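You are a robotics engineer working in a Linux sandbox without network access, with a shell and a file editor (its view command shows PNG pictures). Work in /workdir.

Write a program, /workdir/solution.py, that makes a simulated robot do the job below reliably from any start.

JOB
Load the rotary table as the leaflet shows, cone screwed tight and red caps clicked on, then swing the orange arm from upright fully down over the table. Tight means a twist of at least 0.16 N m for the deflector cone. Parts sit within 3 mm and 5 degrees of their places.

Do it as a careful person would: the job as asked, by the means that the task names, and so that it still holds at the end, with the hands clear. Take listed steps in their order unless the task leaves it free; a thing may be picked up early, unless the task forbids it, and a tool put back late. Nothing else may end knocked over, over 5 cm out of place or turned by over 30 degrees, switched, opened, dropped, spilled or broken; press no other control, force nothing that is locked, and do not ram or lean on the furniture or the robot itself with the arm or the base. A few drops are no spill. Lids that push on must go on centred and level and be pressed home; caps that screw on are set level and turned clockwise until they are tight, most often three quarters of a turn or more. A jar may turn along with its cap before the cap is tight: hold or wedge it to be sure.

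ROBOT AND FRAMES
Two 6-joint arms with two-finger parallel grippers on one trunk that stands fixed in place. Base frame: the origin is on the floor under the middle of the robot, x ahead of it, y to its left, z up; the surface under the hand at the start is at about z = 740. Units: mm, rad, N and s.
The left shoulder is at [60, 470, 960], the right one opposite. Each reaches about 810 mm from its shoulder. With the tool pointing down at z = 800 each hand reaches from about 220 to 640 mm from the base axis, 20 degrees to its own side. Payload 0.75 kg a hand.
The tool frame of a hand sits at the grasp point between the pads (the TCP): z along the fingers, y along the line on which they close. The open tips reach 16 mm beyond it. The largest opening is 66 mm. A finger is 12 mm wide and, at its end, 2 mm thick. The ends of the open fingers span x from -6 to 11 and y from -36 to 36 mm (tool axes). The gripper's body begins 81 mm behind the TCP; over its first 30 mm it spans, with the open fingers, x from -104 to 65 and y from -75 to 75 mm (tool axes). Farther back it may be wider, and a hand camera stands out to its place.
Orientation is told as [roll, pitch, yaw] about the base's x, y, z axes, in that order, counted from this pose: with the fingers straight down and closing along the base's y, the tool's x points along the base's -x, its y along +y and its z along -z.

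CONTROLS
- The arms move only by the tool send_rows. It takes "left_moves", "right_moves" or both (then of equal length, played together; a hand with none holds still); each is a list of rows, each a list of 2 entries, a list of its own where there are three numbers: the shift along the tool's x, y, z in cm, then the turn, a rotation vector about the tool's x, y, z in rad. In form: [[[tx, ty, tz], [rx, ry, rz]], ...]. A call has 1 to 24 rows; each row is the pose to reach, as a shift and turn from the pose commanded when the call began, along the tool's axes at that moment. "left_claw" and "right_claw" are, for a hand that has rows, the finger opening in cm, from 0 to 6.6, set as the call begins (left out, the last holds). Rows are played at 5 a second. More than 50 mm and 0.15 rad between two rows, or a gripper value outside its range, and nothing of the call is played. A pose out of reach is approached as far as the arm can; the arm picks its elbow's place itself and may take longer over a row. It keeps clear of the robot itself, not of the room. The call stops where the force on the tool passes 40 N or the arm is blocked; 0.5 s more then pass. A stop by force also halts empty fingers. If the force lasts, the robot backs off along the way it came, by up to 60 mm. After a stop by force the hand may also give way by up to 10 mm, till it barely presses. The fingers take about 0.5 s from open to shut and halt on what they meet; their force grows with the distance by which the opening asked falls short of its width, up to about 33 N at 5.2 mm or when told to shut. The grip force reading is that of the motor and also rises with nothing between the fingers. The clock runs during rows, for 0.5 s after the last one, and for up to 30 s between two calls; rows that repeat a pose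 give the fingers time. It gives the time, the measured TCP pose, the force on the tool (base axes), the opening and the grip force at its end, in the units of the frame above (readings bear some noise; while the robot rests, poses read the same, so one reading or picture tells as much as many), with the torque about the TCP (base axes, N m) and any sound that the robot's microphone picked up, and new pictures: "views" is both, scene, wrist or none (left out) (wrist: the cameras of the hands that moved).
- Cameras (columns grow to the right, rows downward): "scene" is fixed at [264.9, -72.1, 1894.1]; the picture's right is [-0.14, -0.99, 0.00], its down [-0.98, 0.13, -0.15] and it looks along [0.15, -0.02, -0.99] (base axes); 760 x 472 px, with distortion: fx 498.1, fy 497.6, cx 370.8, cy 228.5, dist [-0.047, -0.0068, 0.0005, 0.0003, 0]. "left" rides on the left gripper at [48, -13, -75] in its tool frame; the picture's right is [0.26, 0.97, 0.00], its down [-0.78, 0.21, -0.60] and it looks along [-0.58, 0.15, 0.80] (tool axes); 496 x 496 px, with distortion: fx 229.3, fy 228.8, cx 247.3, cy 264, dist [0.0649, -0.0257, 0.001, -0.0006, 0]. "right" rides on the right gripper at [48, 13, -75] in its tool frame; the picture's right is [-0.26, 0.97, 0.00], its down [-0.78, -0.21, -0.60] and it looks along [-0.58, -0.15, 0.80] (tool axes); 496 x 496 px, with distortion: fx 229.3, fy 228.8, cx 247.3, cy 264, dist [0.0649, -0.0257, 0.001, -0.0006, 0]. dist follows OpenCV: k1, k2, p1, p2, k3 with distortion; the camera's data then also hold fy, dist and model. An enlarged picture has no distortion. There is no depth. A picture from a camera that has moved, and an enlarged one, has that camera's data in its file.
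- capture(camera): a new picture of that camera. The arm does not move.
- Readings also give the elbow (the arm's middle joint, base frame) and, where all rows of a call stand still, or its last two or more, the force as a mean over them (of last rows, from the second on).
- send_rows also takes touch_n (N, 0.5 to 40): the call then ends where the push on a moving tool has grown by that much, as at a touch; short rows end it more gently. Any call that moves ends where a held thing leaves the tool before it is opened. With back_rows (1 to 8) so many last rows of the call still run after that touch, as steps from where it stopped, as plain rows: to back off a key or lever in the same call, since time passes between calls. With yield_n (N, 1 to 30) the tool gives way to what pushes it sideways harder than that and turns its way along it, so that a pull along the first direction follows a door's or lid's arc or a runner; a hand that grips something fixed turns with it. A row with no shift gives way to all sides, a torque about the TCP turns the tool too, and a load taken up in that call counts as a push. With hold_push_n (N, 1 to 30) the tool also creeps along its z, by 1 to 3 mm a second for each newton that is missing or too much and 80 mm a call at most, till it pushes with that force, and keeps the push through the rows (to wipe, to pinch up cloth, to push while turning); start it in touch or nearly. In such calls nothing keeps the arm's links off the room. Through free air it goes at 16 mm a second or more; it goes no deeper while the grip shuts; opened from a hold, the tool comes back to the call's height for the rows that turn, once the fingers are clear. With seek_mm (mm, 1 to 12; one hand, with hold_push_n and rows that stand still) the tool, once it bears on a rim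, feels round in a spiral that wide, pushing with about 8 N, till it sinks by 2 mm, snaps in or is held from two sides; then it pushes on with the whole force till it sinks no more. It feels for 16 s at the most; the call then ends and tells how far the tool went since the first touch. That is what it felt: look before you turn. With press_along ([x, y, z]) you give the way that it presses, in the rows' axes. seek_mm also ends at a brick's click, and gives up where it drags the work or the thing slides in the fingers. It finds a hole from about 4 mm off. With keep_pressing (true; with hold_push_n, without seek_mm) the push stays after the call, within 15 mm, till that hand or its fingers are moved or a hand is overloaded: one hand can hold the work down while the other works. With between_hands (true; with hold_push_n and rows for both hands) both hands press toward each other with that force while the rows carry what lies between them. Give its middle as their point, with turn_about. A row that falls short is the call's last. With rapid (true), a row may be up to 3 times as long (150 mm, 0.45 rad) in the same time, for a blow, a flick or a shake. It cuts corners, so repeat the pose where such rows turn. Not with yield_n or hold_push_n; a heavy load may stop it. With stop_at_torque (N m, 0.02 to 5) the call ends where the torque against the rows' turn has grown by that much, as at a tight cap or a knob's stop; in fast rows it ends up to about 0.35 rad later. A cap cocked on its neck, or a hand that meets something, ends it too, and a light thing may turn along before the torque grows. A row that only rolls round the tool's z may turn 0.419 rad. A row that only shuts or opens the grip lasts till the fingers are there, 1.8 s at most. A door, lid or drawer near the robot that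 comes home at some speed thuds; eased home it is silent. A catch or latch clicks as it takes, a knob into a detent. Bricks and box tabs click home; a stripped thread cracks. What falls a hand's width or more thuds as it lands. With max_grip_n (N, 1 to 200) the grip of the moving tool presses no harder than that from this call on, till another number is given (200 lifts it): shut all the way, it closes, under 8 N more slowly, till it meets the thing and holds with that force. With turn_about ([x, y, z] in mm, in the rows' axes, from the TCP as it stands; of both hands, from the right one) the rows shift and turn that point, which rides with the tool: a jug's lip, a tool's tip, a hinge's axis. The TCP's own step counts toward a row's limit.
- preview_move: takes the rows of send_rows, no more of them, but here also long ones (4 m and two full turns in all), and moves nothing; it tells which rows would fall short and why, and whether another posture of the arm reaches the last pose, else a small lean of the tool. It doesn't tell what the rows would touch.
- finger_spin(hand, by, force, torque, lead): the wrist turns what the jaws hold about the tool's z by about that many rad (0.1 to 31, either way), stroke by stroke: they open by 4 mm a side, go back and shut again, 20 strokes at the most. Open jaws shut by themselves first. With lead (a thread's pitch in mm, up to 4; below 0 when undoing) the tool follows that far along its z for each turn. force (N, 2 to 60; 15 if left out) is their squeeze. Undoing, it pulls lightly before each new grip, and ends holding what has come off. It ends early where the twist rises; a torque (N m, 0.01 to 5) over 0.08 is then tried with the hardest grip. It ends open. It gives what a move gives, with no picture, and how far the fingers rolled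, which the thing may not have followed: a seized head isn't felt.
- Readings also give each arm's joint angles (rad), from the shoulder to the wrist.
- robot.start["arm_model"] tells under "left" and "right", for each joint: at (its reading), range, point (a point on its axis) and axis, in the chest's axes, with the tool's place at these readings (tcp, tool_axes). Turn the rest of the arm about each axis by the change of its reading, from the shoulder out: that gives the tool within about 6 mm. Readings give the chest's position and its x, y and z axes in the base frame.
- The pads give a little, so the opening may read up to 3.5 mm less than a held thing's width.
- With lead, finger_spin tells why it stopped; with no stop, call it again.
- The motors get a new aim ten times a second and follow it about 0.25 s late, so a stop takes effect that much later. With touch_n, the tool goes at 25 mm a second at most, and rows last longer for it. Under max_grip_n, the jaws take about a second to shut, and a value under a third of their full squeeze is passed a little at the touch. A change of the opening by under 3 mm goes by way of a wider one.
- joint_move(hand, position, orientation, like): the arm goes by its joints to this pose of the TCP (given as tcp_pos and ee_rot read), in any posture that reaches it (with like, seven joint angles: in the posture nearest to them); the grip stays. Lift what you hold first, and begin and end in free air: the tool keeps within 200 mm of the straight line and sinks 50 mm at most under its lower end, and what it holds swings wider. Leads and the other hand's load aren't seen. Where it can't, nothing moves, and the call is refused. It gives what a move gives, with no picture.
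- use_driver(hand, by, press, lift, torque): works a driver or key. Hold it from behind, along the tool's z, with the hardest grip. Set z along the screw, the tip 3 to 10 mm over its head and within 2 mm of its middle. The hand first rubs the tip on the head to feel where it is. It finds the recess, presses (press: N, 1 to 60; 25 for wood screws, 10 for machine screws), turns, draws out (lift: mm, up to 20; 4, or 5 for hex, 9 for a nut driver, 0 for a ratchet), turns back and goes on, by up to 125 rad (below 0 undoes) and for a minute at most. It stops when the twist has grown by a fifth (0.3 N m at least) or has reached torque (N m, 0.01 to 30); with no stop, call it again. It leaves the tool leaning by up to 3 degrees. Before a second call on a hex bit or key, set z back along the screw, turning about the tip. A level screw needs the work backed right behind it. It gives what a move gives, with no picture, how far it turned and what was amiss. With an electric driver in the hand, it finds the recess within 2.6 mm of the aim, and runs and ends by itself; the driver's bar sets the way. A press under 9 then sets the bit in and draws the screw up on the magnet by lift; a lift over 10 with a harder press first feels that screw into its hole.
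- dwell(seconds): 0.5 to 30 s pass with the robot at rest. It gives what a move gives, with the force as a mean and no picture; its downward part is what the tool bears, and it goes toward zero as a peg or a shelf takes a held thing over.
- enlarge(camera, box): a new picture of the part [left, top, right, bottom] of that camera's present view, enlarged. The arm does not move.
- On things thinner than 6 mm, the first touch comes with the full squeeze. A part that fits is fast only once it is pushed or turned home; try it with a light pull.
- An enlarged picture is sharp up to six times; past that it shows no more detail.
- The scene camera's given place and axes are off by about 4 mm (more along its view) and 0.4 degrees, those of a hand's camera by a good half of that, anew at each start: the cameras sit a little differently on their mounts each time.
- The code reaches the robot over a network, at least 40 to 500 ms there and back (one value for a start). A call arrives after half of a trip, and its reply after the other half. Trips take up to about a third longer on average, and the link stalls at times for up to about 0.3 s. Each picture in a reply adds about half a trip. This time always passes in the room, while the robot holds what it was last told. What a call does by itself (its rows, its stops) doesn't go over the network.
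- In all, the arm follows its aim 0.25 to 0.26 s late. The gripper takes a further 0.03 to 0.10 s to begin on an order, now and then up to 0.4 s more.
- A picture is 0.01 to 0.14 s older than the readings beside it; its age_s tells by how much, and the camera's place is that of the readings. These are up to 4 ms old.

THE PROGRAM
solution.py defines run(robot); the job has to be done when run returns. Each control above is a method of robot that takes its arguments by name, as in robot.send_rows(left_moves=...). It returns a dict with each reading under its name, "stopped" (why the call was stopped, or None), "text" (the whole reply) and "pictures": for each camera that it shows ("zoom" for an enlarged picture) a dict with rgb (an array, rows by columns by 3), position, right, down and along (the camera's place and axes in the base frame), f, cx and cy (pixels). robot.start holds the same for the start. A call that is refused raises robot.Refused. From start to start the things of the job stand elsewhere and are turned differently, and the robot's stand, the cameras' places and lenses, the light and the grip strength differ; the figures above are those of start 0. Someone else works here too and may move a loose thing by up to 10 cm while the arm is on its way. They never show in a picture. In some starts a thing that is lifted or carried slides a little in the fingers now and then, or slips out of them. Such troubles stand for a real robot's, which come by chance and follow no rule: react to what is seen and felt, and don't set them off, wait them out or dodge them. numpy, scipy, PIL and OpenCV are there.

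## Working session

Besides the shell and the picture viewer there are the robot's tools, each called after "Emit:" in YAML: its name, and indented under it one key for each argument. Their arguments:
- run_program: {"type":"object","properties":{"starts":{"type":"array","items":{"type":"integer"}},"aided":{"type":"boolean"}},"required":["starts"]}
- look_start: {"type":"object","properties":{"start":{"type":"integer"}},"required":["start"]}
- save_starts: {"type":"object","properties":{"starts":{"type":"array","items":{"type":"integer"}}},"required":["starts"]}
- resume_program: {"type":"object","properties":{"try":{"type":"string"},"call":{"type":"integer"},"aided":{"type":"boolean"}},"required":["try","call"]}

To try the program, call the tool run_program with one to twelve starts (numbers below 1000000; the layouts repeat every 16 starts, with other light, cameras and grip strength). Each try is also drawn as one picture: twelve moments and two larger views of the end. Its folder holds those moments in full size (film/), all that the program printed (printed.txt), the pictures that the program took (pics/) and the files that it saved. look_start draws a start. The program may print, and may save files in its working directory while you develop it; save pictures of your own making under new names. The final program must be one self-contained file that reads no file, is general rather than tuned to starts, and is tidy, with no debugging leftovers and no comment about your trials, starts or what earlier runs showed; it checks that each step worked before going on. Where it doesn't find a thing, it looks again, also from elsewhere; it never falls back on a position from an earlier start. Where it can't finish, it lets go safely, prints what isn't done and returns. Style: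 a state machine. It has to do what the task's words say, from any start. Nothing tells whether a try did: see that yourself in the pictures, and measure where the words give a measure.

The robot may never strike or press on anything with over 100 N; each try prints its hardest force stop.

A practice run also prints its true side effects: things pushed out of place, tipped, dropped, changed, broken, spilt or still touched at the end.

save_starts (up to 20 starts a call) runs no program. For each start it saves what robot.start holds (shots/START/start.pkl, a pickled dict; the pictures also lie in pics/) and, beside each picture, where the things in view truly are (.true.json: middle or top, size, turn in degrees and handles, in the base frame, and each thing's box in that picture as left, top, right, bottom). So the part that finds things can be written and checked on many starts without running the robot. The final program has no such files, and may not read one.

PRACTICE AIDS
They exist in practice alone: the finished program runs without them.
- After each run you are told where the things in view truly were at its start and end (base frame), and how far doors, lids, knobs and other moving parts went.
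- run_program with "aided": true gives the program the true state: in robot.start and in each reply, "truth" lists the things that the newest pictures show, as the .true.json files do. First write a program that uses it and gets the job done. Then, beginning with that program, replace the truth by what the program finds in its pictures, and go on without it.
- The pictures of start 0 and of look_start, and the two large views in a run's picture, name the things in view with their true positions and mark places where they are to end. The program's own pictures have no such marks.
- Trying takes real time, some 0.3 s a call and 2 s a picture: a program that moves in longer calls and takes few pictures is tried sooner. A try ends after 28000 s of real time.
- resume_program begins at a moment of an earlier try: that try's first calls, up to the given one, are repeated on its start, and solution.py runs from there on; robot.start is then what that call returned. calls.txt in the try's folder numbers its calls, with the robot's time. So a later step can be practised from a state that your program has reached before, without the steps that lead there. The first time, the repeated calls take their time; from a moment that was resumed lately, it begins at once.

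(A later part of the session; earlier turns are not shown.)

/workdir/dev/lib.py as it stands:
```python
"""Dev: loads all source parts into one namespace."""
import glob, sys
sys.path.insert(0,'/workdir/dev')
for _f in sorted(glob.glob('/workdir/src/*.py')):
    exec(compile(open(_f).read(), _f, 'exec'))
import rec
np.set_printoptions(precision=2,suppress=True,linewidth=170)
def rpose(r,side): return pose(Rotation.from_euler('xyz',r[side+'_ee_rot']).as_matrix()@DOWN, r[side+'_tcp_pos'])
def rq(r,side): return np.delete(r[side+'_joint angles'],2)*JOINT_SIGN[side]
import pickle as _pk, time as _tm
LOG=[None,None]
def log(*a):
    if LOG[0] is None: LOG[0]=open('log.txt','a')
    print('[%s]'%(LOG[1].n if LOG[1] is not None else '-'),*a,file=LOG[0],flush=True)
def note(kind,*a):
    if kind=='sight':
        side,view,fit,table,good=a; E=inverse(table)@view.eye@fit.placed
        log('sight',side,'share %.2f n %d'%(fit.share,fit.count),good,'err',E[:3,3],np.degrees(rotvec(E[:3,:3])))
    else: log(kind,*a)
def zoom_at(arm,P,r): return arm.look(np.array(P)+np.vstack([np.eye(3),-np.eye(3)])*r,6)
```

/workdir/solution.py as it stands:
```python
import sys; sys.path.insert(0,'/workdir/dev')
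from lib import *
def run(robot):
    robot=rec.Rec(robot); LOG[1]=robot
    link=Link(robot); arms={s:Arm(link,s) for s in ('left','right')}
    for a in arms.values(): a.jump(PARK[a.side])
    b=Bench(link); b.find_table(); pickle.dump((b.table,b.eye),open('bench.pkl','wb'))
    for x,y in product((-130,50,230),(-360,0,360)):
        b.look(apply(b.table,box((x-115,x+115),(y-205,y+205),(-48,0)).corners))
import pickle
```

```bash
cd /workdir
cat runs/011_start0/solution.py; echo ------; cat runs/011_start0/log.txt | cut -c1-220 | head -90; echo -----; cat runs/010_start0/solution.py
```

```text
import sys; sys.path.insert(0,'/workdir/dev')
from exp import *
def run(robot):
    robot=rec.Rec(robot); LOG[1]=robot
    W=load(robot,'/workdir/runs/009_start0/state_146.pkl'); a=W.arms['right']
    def st(s):
        c=solve_joints('right',a.command,a.q); r=a.link.readings
        log(s,'q6 %.3f lag6 %.4f'%(a.q[5],c[5]-a.q[5]),'pos',a.tool()[:3,3]-W.table[:3,3],'tq',a.read('wrist_torque'),'F',a.read('force'),'w',a.width,a.read('grip_force'),r.get('heard'),r['time'])
    def roll(by,step,**o):
        n=int(np.ceil(abs(by)/step)); rows=[[[0,0,0],[0,0,by*(k+1)/n]] for k in range(n)]
        r=W.link.call('send_rows',right_moves=rows,**o)
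        a.command=a.read_pose() if r['stopped'] else a.command@pose(about_z(by)); return r['stopped']
    st('start'); a.set_jaws(0,3,max_grip_n=20); T0=a.tool(); T0[:2,3]=W.table[:2,3]
    for stroke in range(5):
        tight=False
        while a.q[5]<2.4:
            s=roll(.6,.1,stop_at_torque=.12); st(s)
            if s or abs(a.read('wrist_torque')[2])>.15: tight=True; break
        if tight: break
        z=a.tool()[2,3]; a.follow([a.q],30); a.set_jaws(48,2); roll(-2.6-a.q[5],.4); q=a.q; T=a.tool(); T=pose(turn_between(T[:3,2],-UP)@T[:3,:3],[*W.table[:2,3],z])
        a.move(shifted(T,5*UP),40); a.move(T,30,rest=1); st('back'); a.set_jaws(0,5); a.follow([a.q],30,push=(-3*UP,W.table[:3,3])); st('shut')
    for i in range(14):
        s=roll(.04,.02); st(s)
        if abs(a.read('wrist_torque')[2])>.36: break
    g=Grip(CONE,9,0.); a.heading=np.zeros(6); release(W,a,g,'cone',W.table@pose(None,[0,0,12]))
    for lean in (.5,.9):
        T=W.table@pose(hand_axes(-.8,lean),[0,0,30])@pose(None,[10,0,-50]); go(W,a,shifted(T,20*UP),66); locate(a,CONE,W.table@pose(None,[0,0,12]),8,(1,1,3,.02,.02,.2))
------
[0] start q6 0.275 lag6 0.0078 pos [-0.17 -0.39 36.72] tq [-0.04, -0.21, 0.09] F [-2.2, -1.7, 6.0] w 34.3 32.9 None 247.6
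[2] None q6 0.878 lag6 0.0053 pos [-0.05 -0.09 36.42] tq [0.03, 0.05, 0.03] F [1.8, -0.3, 8.1] w 34.6 20.6 None 251.0
[3] None q6 1.473 lag6 0.0101 pos [ 0.24  0.06 35.69] tq [0.35, -0.27, 0.06] F [-4.7, -2.7, 5.2] w 34.6 20.2 None 252.9
[4] None q6 2.071 lag6 0.0117 pos [ 0.55  0.06 35.49] tq [0.08, -0.18, 0.06] F [-0.3, 1.1, 8.1] w 34.8 20.7 None 255.0
[5] None q6 2.671 lag6 0.0124 pos [ 0.65 -0.02 35.4 ] tq [0.12, -0.15, 0.03] F [-2.1, -3.3, 5.4] w 34.8 20.7 None 257.0
[10] back q6 -2.569 lag6 -0.0005 pos [ 1.16 -0.73 35.03] tq [-0.08, 0.06, -0.03] F [-0.6, -0.9, 1.5] w 48.5 0.0 None 265.5
[12] shut q6 -2.568 lag6 0.0030 pos [ 1.07 -0.34 34.73] tq [0.01, 0.12, -0.04] F [0.0, -0.2, 7.3] w 34.4 19.3 None 268.8
[13] None q6 -1.975 lag6 0.0096 pos [ 0.96 -0.83 34.64] tq [0.18, -0.08, 0.03] F [-2.2, -1.1, 8.6] w 34.4 19.6 None 270.8
[14] None q6 -1.380 lag6 0.0143 pos [ 0.66 -0.91 34.47] tq [0.07, -0.05, 0.04] F [-0.4, -1.3, 8.4] w 34.4 19.0 None 272.8
[15] None q6 -0.777 lag6 0.0113 pos [-0.16 -1.02 34.18] tq [0.05, -0.22, 0.0] F [-5.0, -3.0, 5.6] w 34.4 19.9 None 274.8
[16] None q6 -0.176 lag6 0.0105 pos [-0.54 -0.63 33.87] tq [0.03, -0.16, 0.04] F [-4.1, -2.9, 6.7] w 34.4 19.4 None 276.7
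[17] None q6 0.432 lag6 0.0031 pos [-0.54 -0.05 33.85] tq [0.07, 0.22, 0.0] F [1.0, 0.0, 8.0] w 34.4 19.6 None 278.7
[18] None q6 1.022 lag6 0.0130 pos [-0.53  0.33 33.74] tq [0.09, -0.04, 0.05] F [-2.2, -1.6, 4.3] w 34.4 19.1 None 280.7
[19] None q6 1.626 lag6 0.0084 pos [-0.32  0.63 33.54] tq [-0.05, 0.08, 0.06] F [-0.1, -0.2, 5.9] w 34.4 18.6 None 282.6
[20] None q6 2.222 lag6 0.0127 pos [ 0.08  0.74 33.45] tq [-0.05, 0.22, 0.01] F [4.1, 2.6, 4.9] w 34.4 19.6 None 284.6
[21] None q6 2.823 lag6 0.0116 pos [ 0.68  0.24 33.23] tq [0.03, 0.23, 0.04] F [2.1, 0.4, 5.5] w 34.4 19.2 None 286.7
[26] back q6 -2.590 lag6 0.0022 pos [-0.98  0.52 33.21] tq [-0.09, 0.08, 0.03] F [0.7, 0.6, 1.2] w 48.4 0.2 None 295.0
[28] shut q6 -2.583 lag6 0.0015 pos [-0.85 -0.18 31.9 ] tq [-0.15, 0.08, -0.01] F [1.1, 2.1, 10.9] w 35.5 19.4 None 298.5
[29] None q6 -1.988 lag6 0.0067 pos [-0.84  0.31 31.79] tq [-0.13, 0.13, 0.03] F [2.9, 1.6, 8.7] w 35.5 19.2 None 300.5
[30] None q6 -1.395 lag6 0.0136 pos [-0.42  0.34 31.81] tq [0.08, -0.2, 0.05] F [2.0, 0.2, 3.9] w 35.5 19.5 None 302.5
[31] None q6 -0.794 lag6 0.0129 pos [ 0.19  0.54 31.5 ] tq [0.02, -0.09, 0.05] F [3.6, 3.1, 6.4] w 35.4 19.4 None 304.4
[32] None q6 -0.184 lag6 0.0024 pos [-0.24 -0.54 31.23] tq [0.1, -0.13, -0.01] F [0.8, 0.3, 3.5] w 35.2 17.9 None 306.4
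[33] None q6 0.413 lag6 0.0060 pos [-0.83 -0.44 30.54] tq [-0.14, 0.03, 0.01] F [3.0, 2.3, 7.6] w 34.8 19.5 None 308.6
[34] None q6 1.013 lag6 0.0062 pos [-0.83  0.03 30.42] tq [-0.12, 0.12, 0.02] F [2.5, 2.4, 7.2] w 34.8 19.4 None 310.6
[35] None q6 1.613 lag6 0.0055 pos [-0.52  0.6  30.3 ] tq [0.06, 0.1, 0.0] F [4.0, 3.2, 4.8] w 34.8 19.1 None 312.5
[36] None q6 2.208 lag6 0.0111 pos [-0.01  0.52 30.2 ] tq [0.11, -0.32, 0.04] F [2.1, 1.7, 0.7] w 34.8 19.3 None 314.5
[37] None q6 2.808 lag6 0.0112 pos [ 0.4   0.33 29.9 ] tq [0.04, -0.27, 0.01] F [5.4, 3.3, 1.5] w 34.8 18.8 None 316.5
[42] back q6 -2.585 lag6 -0.0025 pos [ 2.48  0.14 32.27] tq [0.03, -0.01, 0.02] F [-2.8, -0.8, 1.3] w 48.4 0.0 None 324.8
[44] shut q6 -2.586 lag6 -0.0042 pos [ 2.67 -0.36 31.86] tq [-0.01, -0.08, -0.01] F [-5.2, -3.2, 4.5] w 35.0 19.6 None 328.3
[45] None q6 -1.998 lag6 0.0085 pos [ 3.13 -2.72 31.78] tq [0.02, -0.02, 0.03] F [-7.0, -5.5, 5.8] w 34.7 17.5 None 330.7
[46] None q6 -1.402 lag6 0.0125 pos [ 1.69 -4.11 31.12] tq [-0.08, 0.14, 0.11] F [-10.4, -7.4, 9.1] w 34.7 17.8 None 332.6
[47] None q6 -0.796 lag6 0.0062 pos [-0.43 -3.38 30.5 ] tq [-0.12, 0.15, 0.05] F [-7.9, -5.5, 7.5] w 34.7 17.2 None 334.6
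[48] None q6 -0.192 lag6 0.0027 pos [-1.41 -1.93 30.38] tq [-0.1, 0.2, 0.06] F [-7.9, -4.4, 7.0] w 34.7 17.4 None 336.6
[49] None q6 0.405 lag6 0.0048 pos [-1.28 -0.62 29.5 ] tq [-0.16, 0.18, -0.02] F [-7.5, -5.2, 8.8] w 34.7 17.5 None 338.8
[50] None q6 1.002 lag6 0.0086 pos [-0.96  0.29 29.02] tq [-0.11, -0.03, 0.03] F [-8.3, -5.5, 3.0] w 34.5 18.2 None 340.7
[51] None q6 1.601 lag6 0.0093 pos [-0.64  0.76 28.99] tq [-0.21, 0.31, -0.03] F [-2.5, -1.4, 1.9] w 34.5 17.6 None 342.7
[52] None q6 2.200 lag6 0.0102 pos [ 0.36  1.03 28.95] tq [-0.1, 0.32, 0.03] F [-3.2, -1.5, 2.8] w 34.5 17.0 None 344.7
[53] None q6 2.806 lag6 0.0042 pos [ 1.08  1.02 28.71] tq [0.01, 0.12, 0.01] F [-3.0, -0.3, 7.1] w 34.5 17.5 None 346.7
[58] back q6 -2.594 lag6 -0.0006 pos [-1.36 -0.25 29.87] tq [-0.05, 0.0, 0.02] F [-0.7, -0.2, 0.8] w 48.7 0.0 None 355.0
[60] shut q6 -2.594 lag6 0.0040 pos [-1.34 -0.04 28.68] tq [-0.13, 0.13, 0.01] F [3.1, 2.9, 10.9] w 35.4 19.6 None 358.3
[61] stopped in row 6 (right hand): the torque grew by the amount asked; the commanded pose is now the measured one q6 -2.066 lag6 0.0000 pos [-2.22  1.05 28.29] tq [-0.3, 0.23, -0.17] F [3.0, 2.7, 2.0] w 34.7 19.8 None 
[62] None q6 -2.066 lag6 0.0400 pos [-2.22  1.05 28.29] tq [-0.15, 0.18, 0.09] F [2.2, 1.7, 1.6] w 34.7 20.4 None 361.8
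[63] None q6 -2.034 lag6 0.0481 pos [-2.22  1.13 28.27] tq [0.02, 0.12, 0.22] F [2.7, 1.6, -0.4] w 34.7 20.1 None 362.9
[64] None q6 -1.996 lag6 0.0507 pos [-2.21  1.23 28.27] tq [-0.02, 0.14, 0.22] F [1.7, 1.1, -0.6] w 34.7 19.3 None 364.2
[65] None q6 -1.969 lag6 0.0638 pos [-2.12  1.24 28.29] tq [-0.27, 0.07, 0.27] F [2.2, 0.6, -0.5] w 34.7 19.3 None 365.4
[66] None q6 -1.924 lag6 0.0585 pos [-2.23  1.31 28.36] tq [0.06, -0.19, 0.33] F [-2.8, -2.8, -4.0] w 34.7 19.6 None 366.6
[67] None q6 -1.891 lag6 0.0650 pos [-1.92  1.52 28.27] tq [-0.28, 0.24, 0.3] F [1.7, 1.8, 2.8] w 34.7 20.0 None 367.7
[68] None q6 -1.855 lag6 0.0692 pos [-1.91  1.52 28.26] tq [-0.07, -0.12, 0.33] F [0.2, -1.1, 1.2] w 34.7 19.5 None 368.9
[69] None q6 -1.815 lag6 0.0689 pos [-2.    1.62 28.26] tq [-0.21, 0.0, 0.34] F [0.9, 1.1, -0.4] w 34.7 20.5 None 370.1
[70] None q6 -1.773 lag6 0.0673 pos [-2.01  1.71 28.25] tq [0.01, -0.11, 0.34] F [0.0, 0.9, -1.5] w 34.7 19.2 None 371.3
[71] None q6 -1.746 lag6 0.0804 pos [-2.2   2.11 28.26] tq [-0.13, 0.06, 0.41] F [4.0, 1.5, -0.2] w 34.7 20.6 None 372.4
[75] left cone score 0.74 share 0.67 [ 505.72 -167.42  797.64] moved [-0.44  0.43 -2.36] tilt [-0.38 -1.42]
[78] loc cone score 0.71 share 0.61 [ 506.91 -168.58  799.26] moved [ 0.75 -0.72 -0.74] tilt [-0.62  1.24]
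[80] loc cone score 0.64 share 0.50 [ 506.48 -167.85  799.84] moved [ 0.32  0.   -0.16] tilt [-0.38  0.17]
-----
import sys; sys.path.insert(0,'/workdir/dev')
from exp import *
def run(robot):
    robot=rec.Rec(robot); LOG[1]=robot
    W=load(robot,'/workdir/runs/009_start0/state_146.pkl'); a=W.arms['right']
    def st(s):
        c=solve_joints('right',a.command,a.q); r=a.link.readings
        log(s,'q6 %.3f lag6 %.4f'%(a.q[5],c[5]-a.q[5]),'pos',a.tool()[:3,3]-W.table[:3,3],'tq',a.read('wrist_torque'),'F',a.read('force'),'w',a.width,a.read('grip_force'),r.get('heard'),r['time'])
    def roll(by,step,**o):
        n=int(np.ceil(abs(by)/step)); rows=[[[0,0,0],[0,0,by*(k+1)/n]] for k in range(n)]
        r=W.link.call('send_rows',right_moves=rows,**o)
        a.command=a.read_pose() if r['stopped'] else a.command@pose(about_z(by)); return r['stopped']
    log(list(a.link.readings)); st('start'); a.set_jaws(0,3,max_grip_n=12); st('soft')
    for i in range(5): st(roll(.5,.15))
    a.set_jaws(46,3); roll(-2.6,.4); roll(-2.6,.4); st('back'); a.set_jaws(0,6); st('shut')
    for i in range(20):
        s=roll(.25,.07); st(s)
        if abs(a.read('wrist_torque')[2])>.15: break
    for i in range(6):
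        s=roll(.03,.015); st(s)
        if abs(a.read('wrist_torque')[2])>.33: break
    g=Grip(CONE,9,0.); a.heading=np.zeros(6); release(W,a,g,'cone',W.table@pose(None,[0,0,12])); save(W)
    def lever(phi,lean,r=178): return W.table@pose(None,HINGE)@pose(hand_axes(0,lean),about_y(-phi)@[0,0,r])@pose(None,-PINCH*[1,1,.5])
    T=lever(0,1.15); go(W,a,T@pose(None,[0,0,-60]),50); v=a.look(); a.move(T,50,rest=1); a.settle(T,PINCH,1.5,1); v=a.look(); a.set_jaws(0,6,max_grip_n=18); st('grip')
    phi=0
    for new in np.radians([5,10,20,30,45,60,75,85,90,93,96]):
        s=a.follow([a.joints(lever(p,1.15),a.q) for p in np.linspace(phi,new,5)[1:]],50,rest=1); phi=new
        p=apply(inverse(W.table@pose(None,HINGE))@a.tool(),PINCH*[1,1,.5]); log('phi',np.degrees(phi),'at',np.degrees(np.arctan2(-p[0],p[2])),np.hypot(p[0],p[2]),p[1],s,a.read('force'),a.read('wrist_torque'),a.width,a.link.readings.get('heard'),a.link.readings['text'][-30:])
        if s: break
    a.look(); a.set_jaws(50,4,max_grip_n=200); a.move(shifted(a.tool(),[-40,0,70])); a.look(); a.jump(PARK['right'])
    b=Bench(W.link); b.find_table(); log(b.table[:3,3],rotvec(b.table[:3,:3]))
```

```bash
cd /workdir; cat runs/009_start0/solution.py; grep -v "^\[[0-9]*\] *sight" runs/009_start0/log.txt | cut -c1-200 | head -70
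```

```text
import sys; sys.path.insert(0,'/workdir/dev')
from exp import *
def run(robot):
    robot=rec.Rec(robot); LOG[1]=robot
    W=setup(robot,dict(cone=(CONE,762,-334),a1=(ARBOR,339,-179),a2=(ARBOR,327,-16),a3=(ARBOR,466,-30),a4=(ARBOR,354,46),L=(LARGE_GEAR,344,-355),S=(SMALL_GEAR,364,-233),c1=(CAP,344,-102),S2=(SMALL_GEAR,348,-510),L2=(LARGE_GEAR,723,-252)))
    a=W.arms['right']; save(W); at=lambda k,z: W.table@pose(None,SOCKETS[k]+z*UP)
    for name,k,lean in (('a1',3,0.),('a2',2,.45)):
        g=Grip(ARBOR,40,lean); h=pick(W,a,name,g); insert(W,a,g,h,at(k,1),17,[5]); release(W,a,g,name,at(k,1)); save(W)
    for name,k,lean,sh in (('S',3,0.,SMALL_GEAR),('L',2,.4,LARGE_GEAR)):
        g=Grip(sh,9,lean); h=pick(W,a,name,g); insert(W,a,g,h,at(k,26),32,[5]); release(W,a,g,name,at(k,26)); save(W)
    g=Grip(CAP,11,0.); h=pick(W,a,'c1',g); insert(W,a,g,h,at(3,43),15,[5,10,20]); release(W,a,g,'c1',at(3,43)); save(W)
    g=Grip(CONE,10,.7); h=pick(W,a,'cone',g,35); T=pose(None,[345,-420,740]); insert(W,a,g,h,T,2,[2],35); release(W,a,g,'cone',T); save(W)
    g=Grip(CONE,9,0.,np.array([0,0,12.])); h=pick(W,a,'cone',g); T=W.table@pose(None,[0,0,14]); insert(W,a,g,h,T,8,[4]); save(W)
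    for i in range(3):
        z=a.tool()[2,3]; r=W.link.call('finger_spin',hand='right',by=6.3,force=15,torque=0.25,lead=1.25); log(r['text'],'dz',a.tool()[2,3]-z,a.q)
        if r['stopped'] or 'twist' in r['text']: break
    a.command=a.read_pose(); release(W,a,g,'cone',W.table@pose(None,[0,0,12])); save(W)
[4] table [ 506.16 -167.86  788.  ]
[16] saved
[16] pick a1 spin 0.7853981633974483 clear 25.600170554139577
[18] loc arbor score 0.53 share 0.72 [ 339.49 -179.2   739.36] moved [ 0.49 -0.2  -0.64] tilt [ 0.12 -0.08]
[19] at [-1.04 -0.17 -0.31] [-1.03 -0.21 -0.3 ]
[20] grip 10.8 33.1 tool moved [-0.61 -0.24 -0.65]
[22] hand arbor score 0.34 share 0.57 [ 338.88 -179.75  789.17] moved [0.54 0.12 0.24] tilt [-0.44  0.88]
[22]   held [ 1.76  0.13 51.22] change [-0.2   0.01 -0.13] [-0.01  0.88 -0.  ] w 10.8 F [0.6, 0.0, -4.3]
[22] place spin 0.5235987755982988 clear 18.151477897598852
[24] hand arbor score 0.48 share 0.73 [ 437.9  -206.61  827.87] moved [ 0.2  0.2 -0.1] tilt [0.18 0.08]
[24]   held [ 1.76  0.17 51.36] change [-0.    0.04  0.14] [-0.09 -0.09 -0.  ] w 10.8 F [-3.0, -2.1, -0.4]
[25]    above [ 0.89 -0.78 19.07] tilt [-0.19 -0.06] F [1.3, 0.0, 1.9] w 10.8 lag [ 2.07 -0.04  3.44] 
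[30]    settled [-0.48  0.69 20.42] tilt [-0.01 -0.21] F [-0.7, -0.5, -2.8] w 10.8 lag [ 4.75  3.49 14.69] 
[31]    down None [ 0.12 -0.29  0.54] tilt [0.08 0.31] F [1.3, 0.6, 1.9] w 10.8 lag [1.96 0.07 2.58] 
[32]    push 5 None [-0.41  0.07 -0.13] tilt [ 0.15 -0.15] F [2.5, 1.0, -2.1] w 10.8 lag [1.23 0.85 9.8 ] 
[32] lbow: [221.7, -352.0, 1195.1]
right joints allow a turn about the tool's z of: [2.967, -2.967]
chest position: [-0.0, 0.1, 960.0]
chest axes: [[1.0, 0.0, -0.0001], [0.0, 1.0, 0.0], [0.0001, 0.0, 1.0]]
[36] left arbor score 0.63 share 0.72 [ 438.49 -207.39  788.79] moved [-0.27 -0.27 -0.21] tilt [0.06 0.03]
[36] saved
[36] pick a2 spin 1.0471975511965976 clear 40.0
[38] loc arbor score 0.51 share 0.67 [328.03 -16.32 739.66] moved [ 1.03 -0.32 -0.34] tilt [ 0.1  -0.12]
[39] at [-0.02 -0.34  0.52] [-0.01 -0.32  0.53]
[40] grip 11.0 32.8 tool moved [-0.15 -0.41  0.04]
[42] hand arbor score 0.31 share 0.66 [326.34 -16.45 787.77] moved [0.14 0.32 0.01] tilt [0.13 0.05]
[42]   held [19.43  0.16 48.06] change [-0.11  0.22 -0.17] [ 0.02  0.25 -0.01] w 11.0 F [0.2, 0.5, -4.5]
[42] place spin 0.7853981633974483 clear 13.954634310525535
[44] hand arbor score 0.31 share 0.60 [ 439.51 -131.77  826.26] moved [ 0.08  0.05 -0.14] tilt [0.13 0.22]
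[44]   held [19.44  0.15 48.1 ] change [ 0.01 -0.01  0.03] [-0.03 -0.01  0.01] w 11.0 F [4.7, 3.8, -3.3]
[45]    above [-2.24  1.75 19.57] tilt [ 0.08 -0.08] F [-0.7, 0.4, 0.9] w 11.0 lag [1.12 2.78 4.72] 
[50]    settled [ 0.64 -1.   21.05] tilt [0.03 0.18] F [-1.2, -0.8, -2.4] w 11.0 lag [ 5.75  4.78 18.03] 
[51]    down None [1.3  1.01 2.18] tilt [-0.23 -0.29] F [1.8, 0.8, 1.8] w 11.0 lag [-0.64  1.79  1.39] 
[52]    push 5 None [-0.72 -0.6  -0.71] tilt [0.08 0.13] F [4.7, 4.1, 8.4] w 11.0 lag [-4.55 -2.82 -5.46] 
[52] lbow: [190.5, -346.2, 1208.7]
right joints allow a turn about the tool's z of: [3.142, -2.793]
chest position: [-0.0, 0.2, 960.0]
chest axes: [[1.0, 0.0, 0.0], [0.0, 1.0, -0.0001], [0.0, 0.0001, 1.0]]
[56] left arbor score 0.49 share 0.66 [ 438.3  -129.48  788.59] moved [-0.16 -0.36 -0.41] tilt [0.09 0.03]
[56] saved
[56] pick S spin 3.141592653589793 clear 12.52914363630637
[58] loc small gear score 0.57 share 0.72 [ 364.84 -234.43  739.7 ] moved [ 0.84 -1.43 -0.3 ] tilt [-0.03  0.13]
[61] at [-0.7  -0.99 -0.95] [-0.6  -0.67 -0.36]
[62] grip 30.7 32.5 tool moved [-0.8  -0.87 -0.45]
[64] hand small gear score 0.30 share 0.74 [ 364.35 -235.45  788.7 ] moved [ 0.35 -1.12  0.1 ] tilt [0.48 0.35]
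[64]   held [ 3.46  0.4  20.38] change [ 0.15  1.27 -0.17] [ 0.15 -0.07  0.  ] w 30.7 F [0.0, -0.1, -4.2]
[64] place spin 0.5235987755982988 clear 11.299112181586679
[67] hand small gear score 0.30 share 0.65 [ 439.56 -207.6   868.33] moved [ 0.19  0.16 -0.14] tilt [0.05 0.18]
[67]   held [ 3.47  0.39 20.43] change [ 0.01 -0.01  0.06] [-0.    0.02 -0.  ] w 30.7 F [0.8, -0.1, 1.3]
[68]    above [-1.54 -0.59 33.98] tilt [ 0.21 -0.08] F [0.0, -0.6, 0.2] w 30.7 lag [1.46 2.42 3.31] 
[70]    settled [ 0.19  0.11 33.89] tilt [-0.11 -0.02] F [2.3, 1.2, -0.3] w 30.7 lag [1.47 2.43 9.08] 
[71]    down None [-0.57  0.4   0.02] tilt [0.25 0.  ] F [0.0, 0.8, 1.3] w 30.7 lag [1.6  1.04 3.05] 
[72]    push 5 None [-0.08  0.59 -0.14] tilt [ 0.03 -0.06] F [3.6, 2.6, 2.8] w 30.7 lag [ 1.68 -0.23  9.89] 
[72] lbow: [221.7, -350.2, 1193.5]
right joints allow a turn about the tool's z of: [2.967, -2.967]
chest position: [-0.1, 0.1, 960.0]
chest axes: [[1.0, 0.0, 0.0001], [0.0, 1.0, 0.0], [-0.0001, 0.0, 1.0]]
[76] left small gear score 0.34 share 0.49 [ 438.74 -206.68  814.31] moved [-0.02  0.43  0.31] tilt [ 0.07 -0.08]
[76] saved
[76] pick L spin 3.141592653589793 clear 11.916983880546013
[79] loc large gear score 0.44 share 0.60 [ 344.57 -356.43  739.89] moved [ 0.57 -1.43 -0.11] tilt [-0.03  0.21]
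[81] at [-0.88 -1.09  0.07] [ 0.39  0.85 -0.25]
[82] grip 50.9 33.4 tool moved [ 1.48  1.07 -0.39]
[84] hand large gear score 0.40 share 0.65 [ 344.63 -356.03  788.58] moved [ 0.7   0.96 -0.03] tilt [0.29 0.33]
[84]   held [ 4.61  0.44 20.46] change [ 0.24 -0.76 -0.07] [ 0.03 -0.01 -0.01] w 50.9 F [0.1, -0.2, -5.5]
[84] place spin 0.7853981633974483 clear 11.704372128438479
[87] hand large gear score 0.45 share 0.64 [ 434.53 -134.07  861.59] moved [ 0.09  0.02 -0.07] tilt [0.7  0.69]
[87]   held [ 4.69  0.47 20.37] change [ 0.08  0.02 -0.09] [-0.04 -0.01  0.02] w 50.9 F [-2.1, -1.7, -1.2]
[88]    above [-0.06  0.67 35.68] tilt [ 0.02 -0.02] F [-1.3, -1.1, 0.0] w 50.9 lag [2.31 4.39 6.19] 
[88]    settled [-0.06  0.67 35.68] tilt [ 0.02 -0.02] F [-1.3, -1.1, 0.0] w 50.9 lag [2.31 4.39 6.19] 
```

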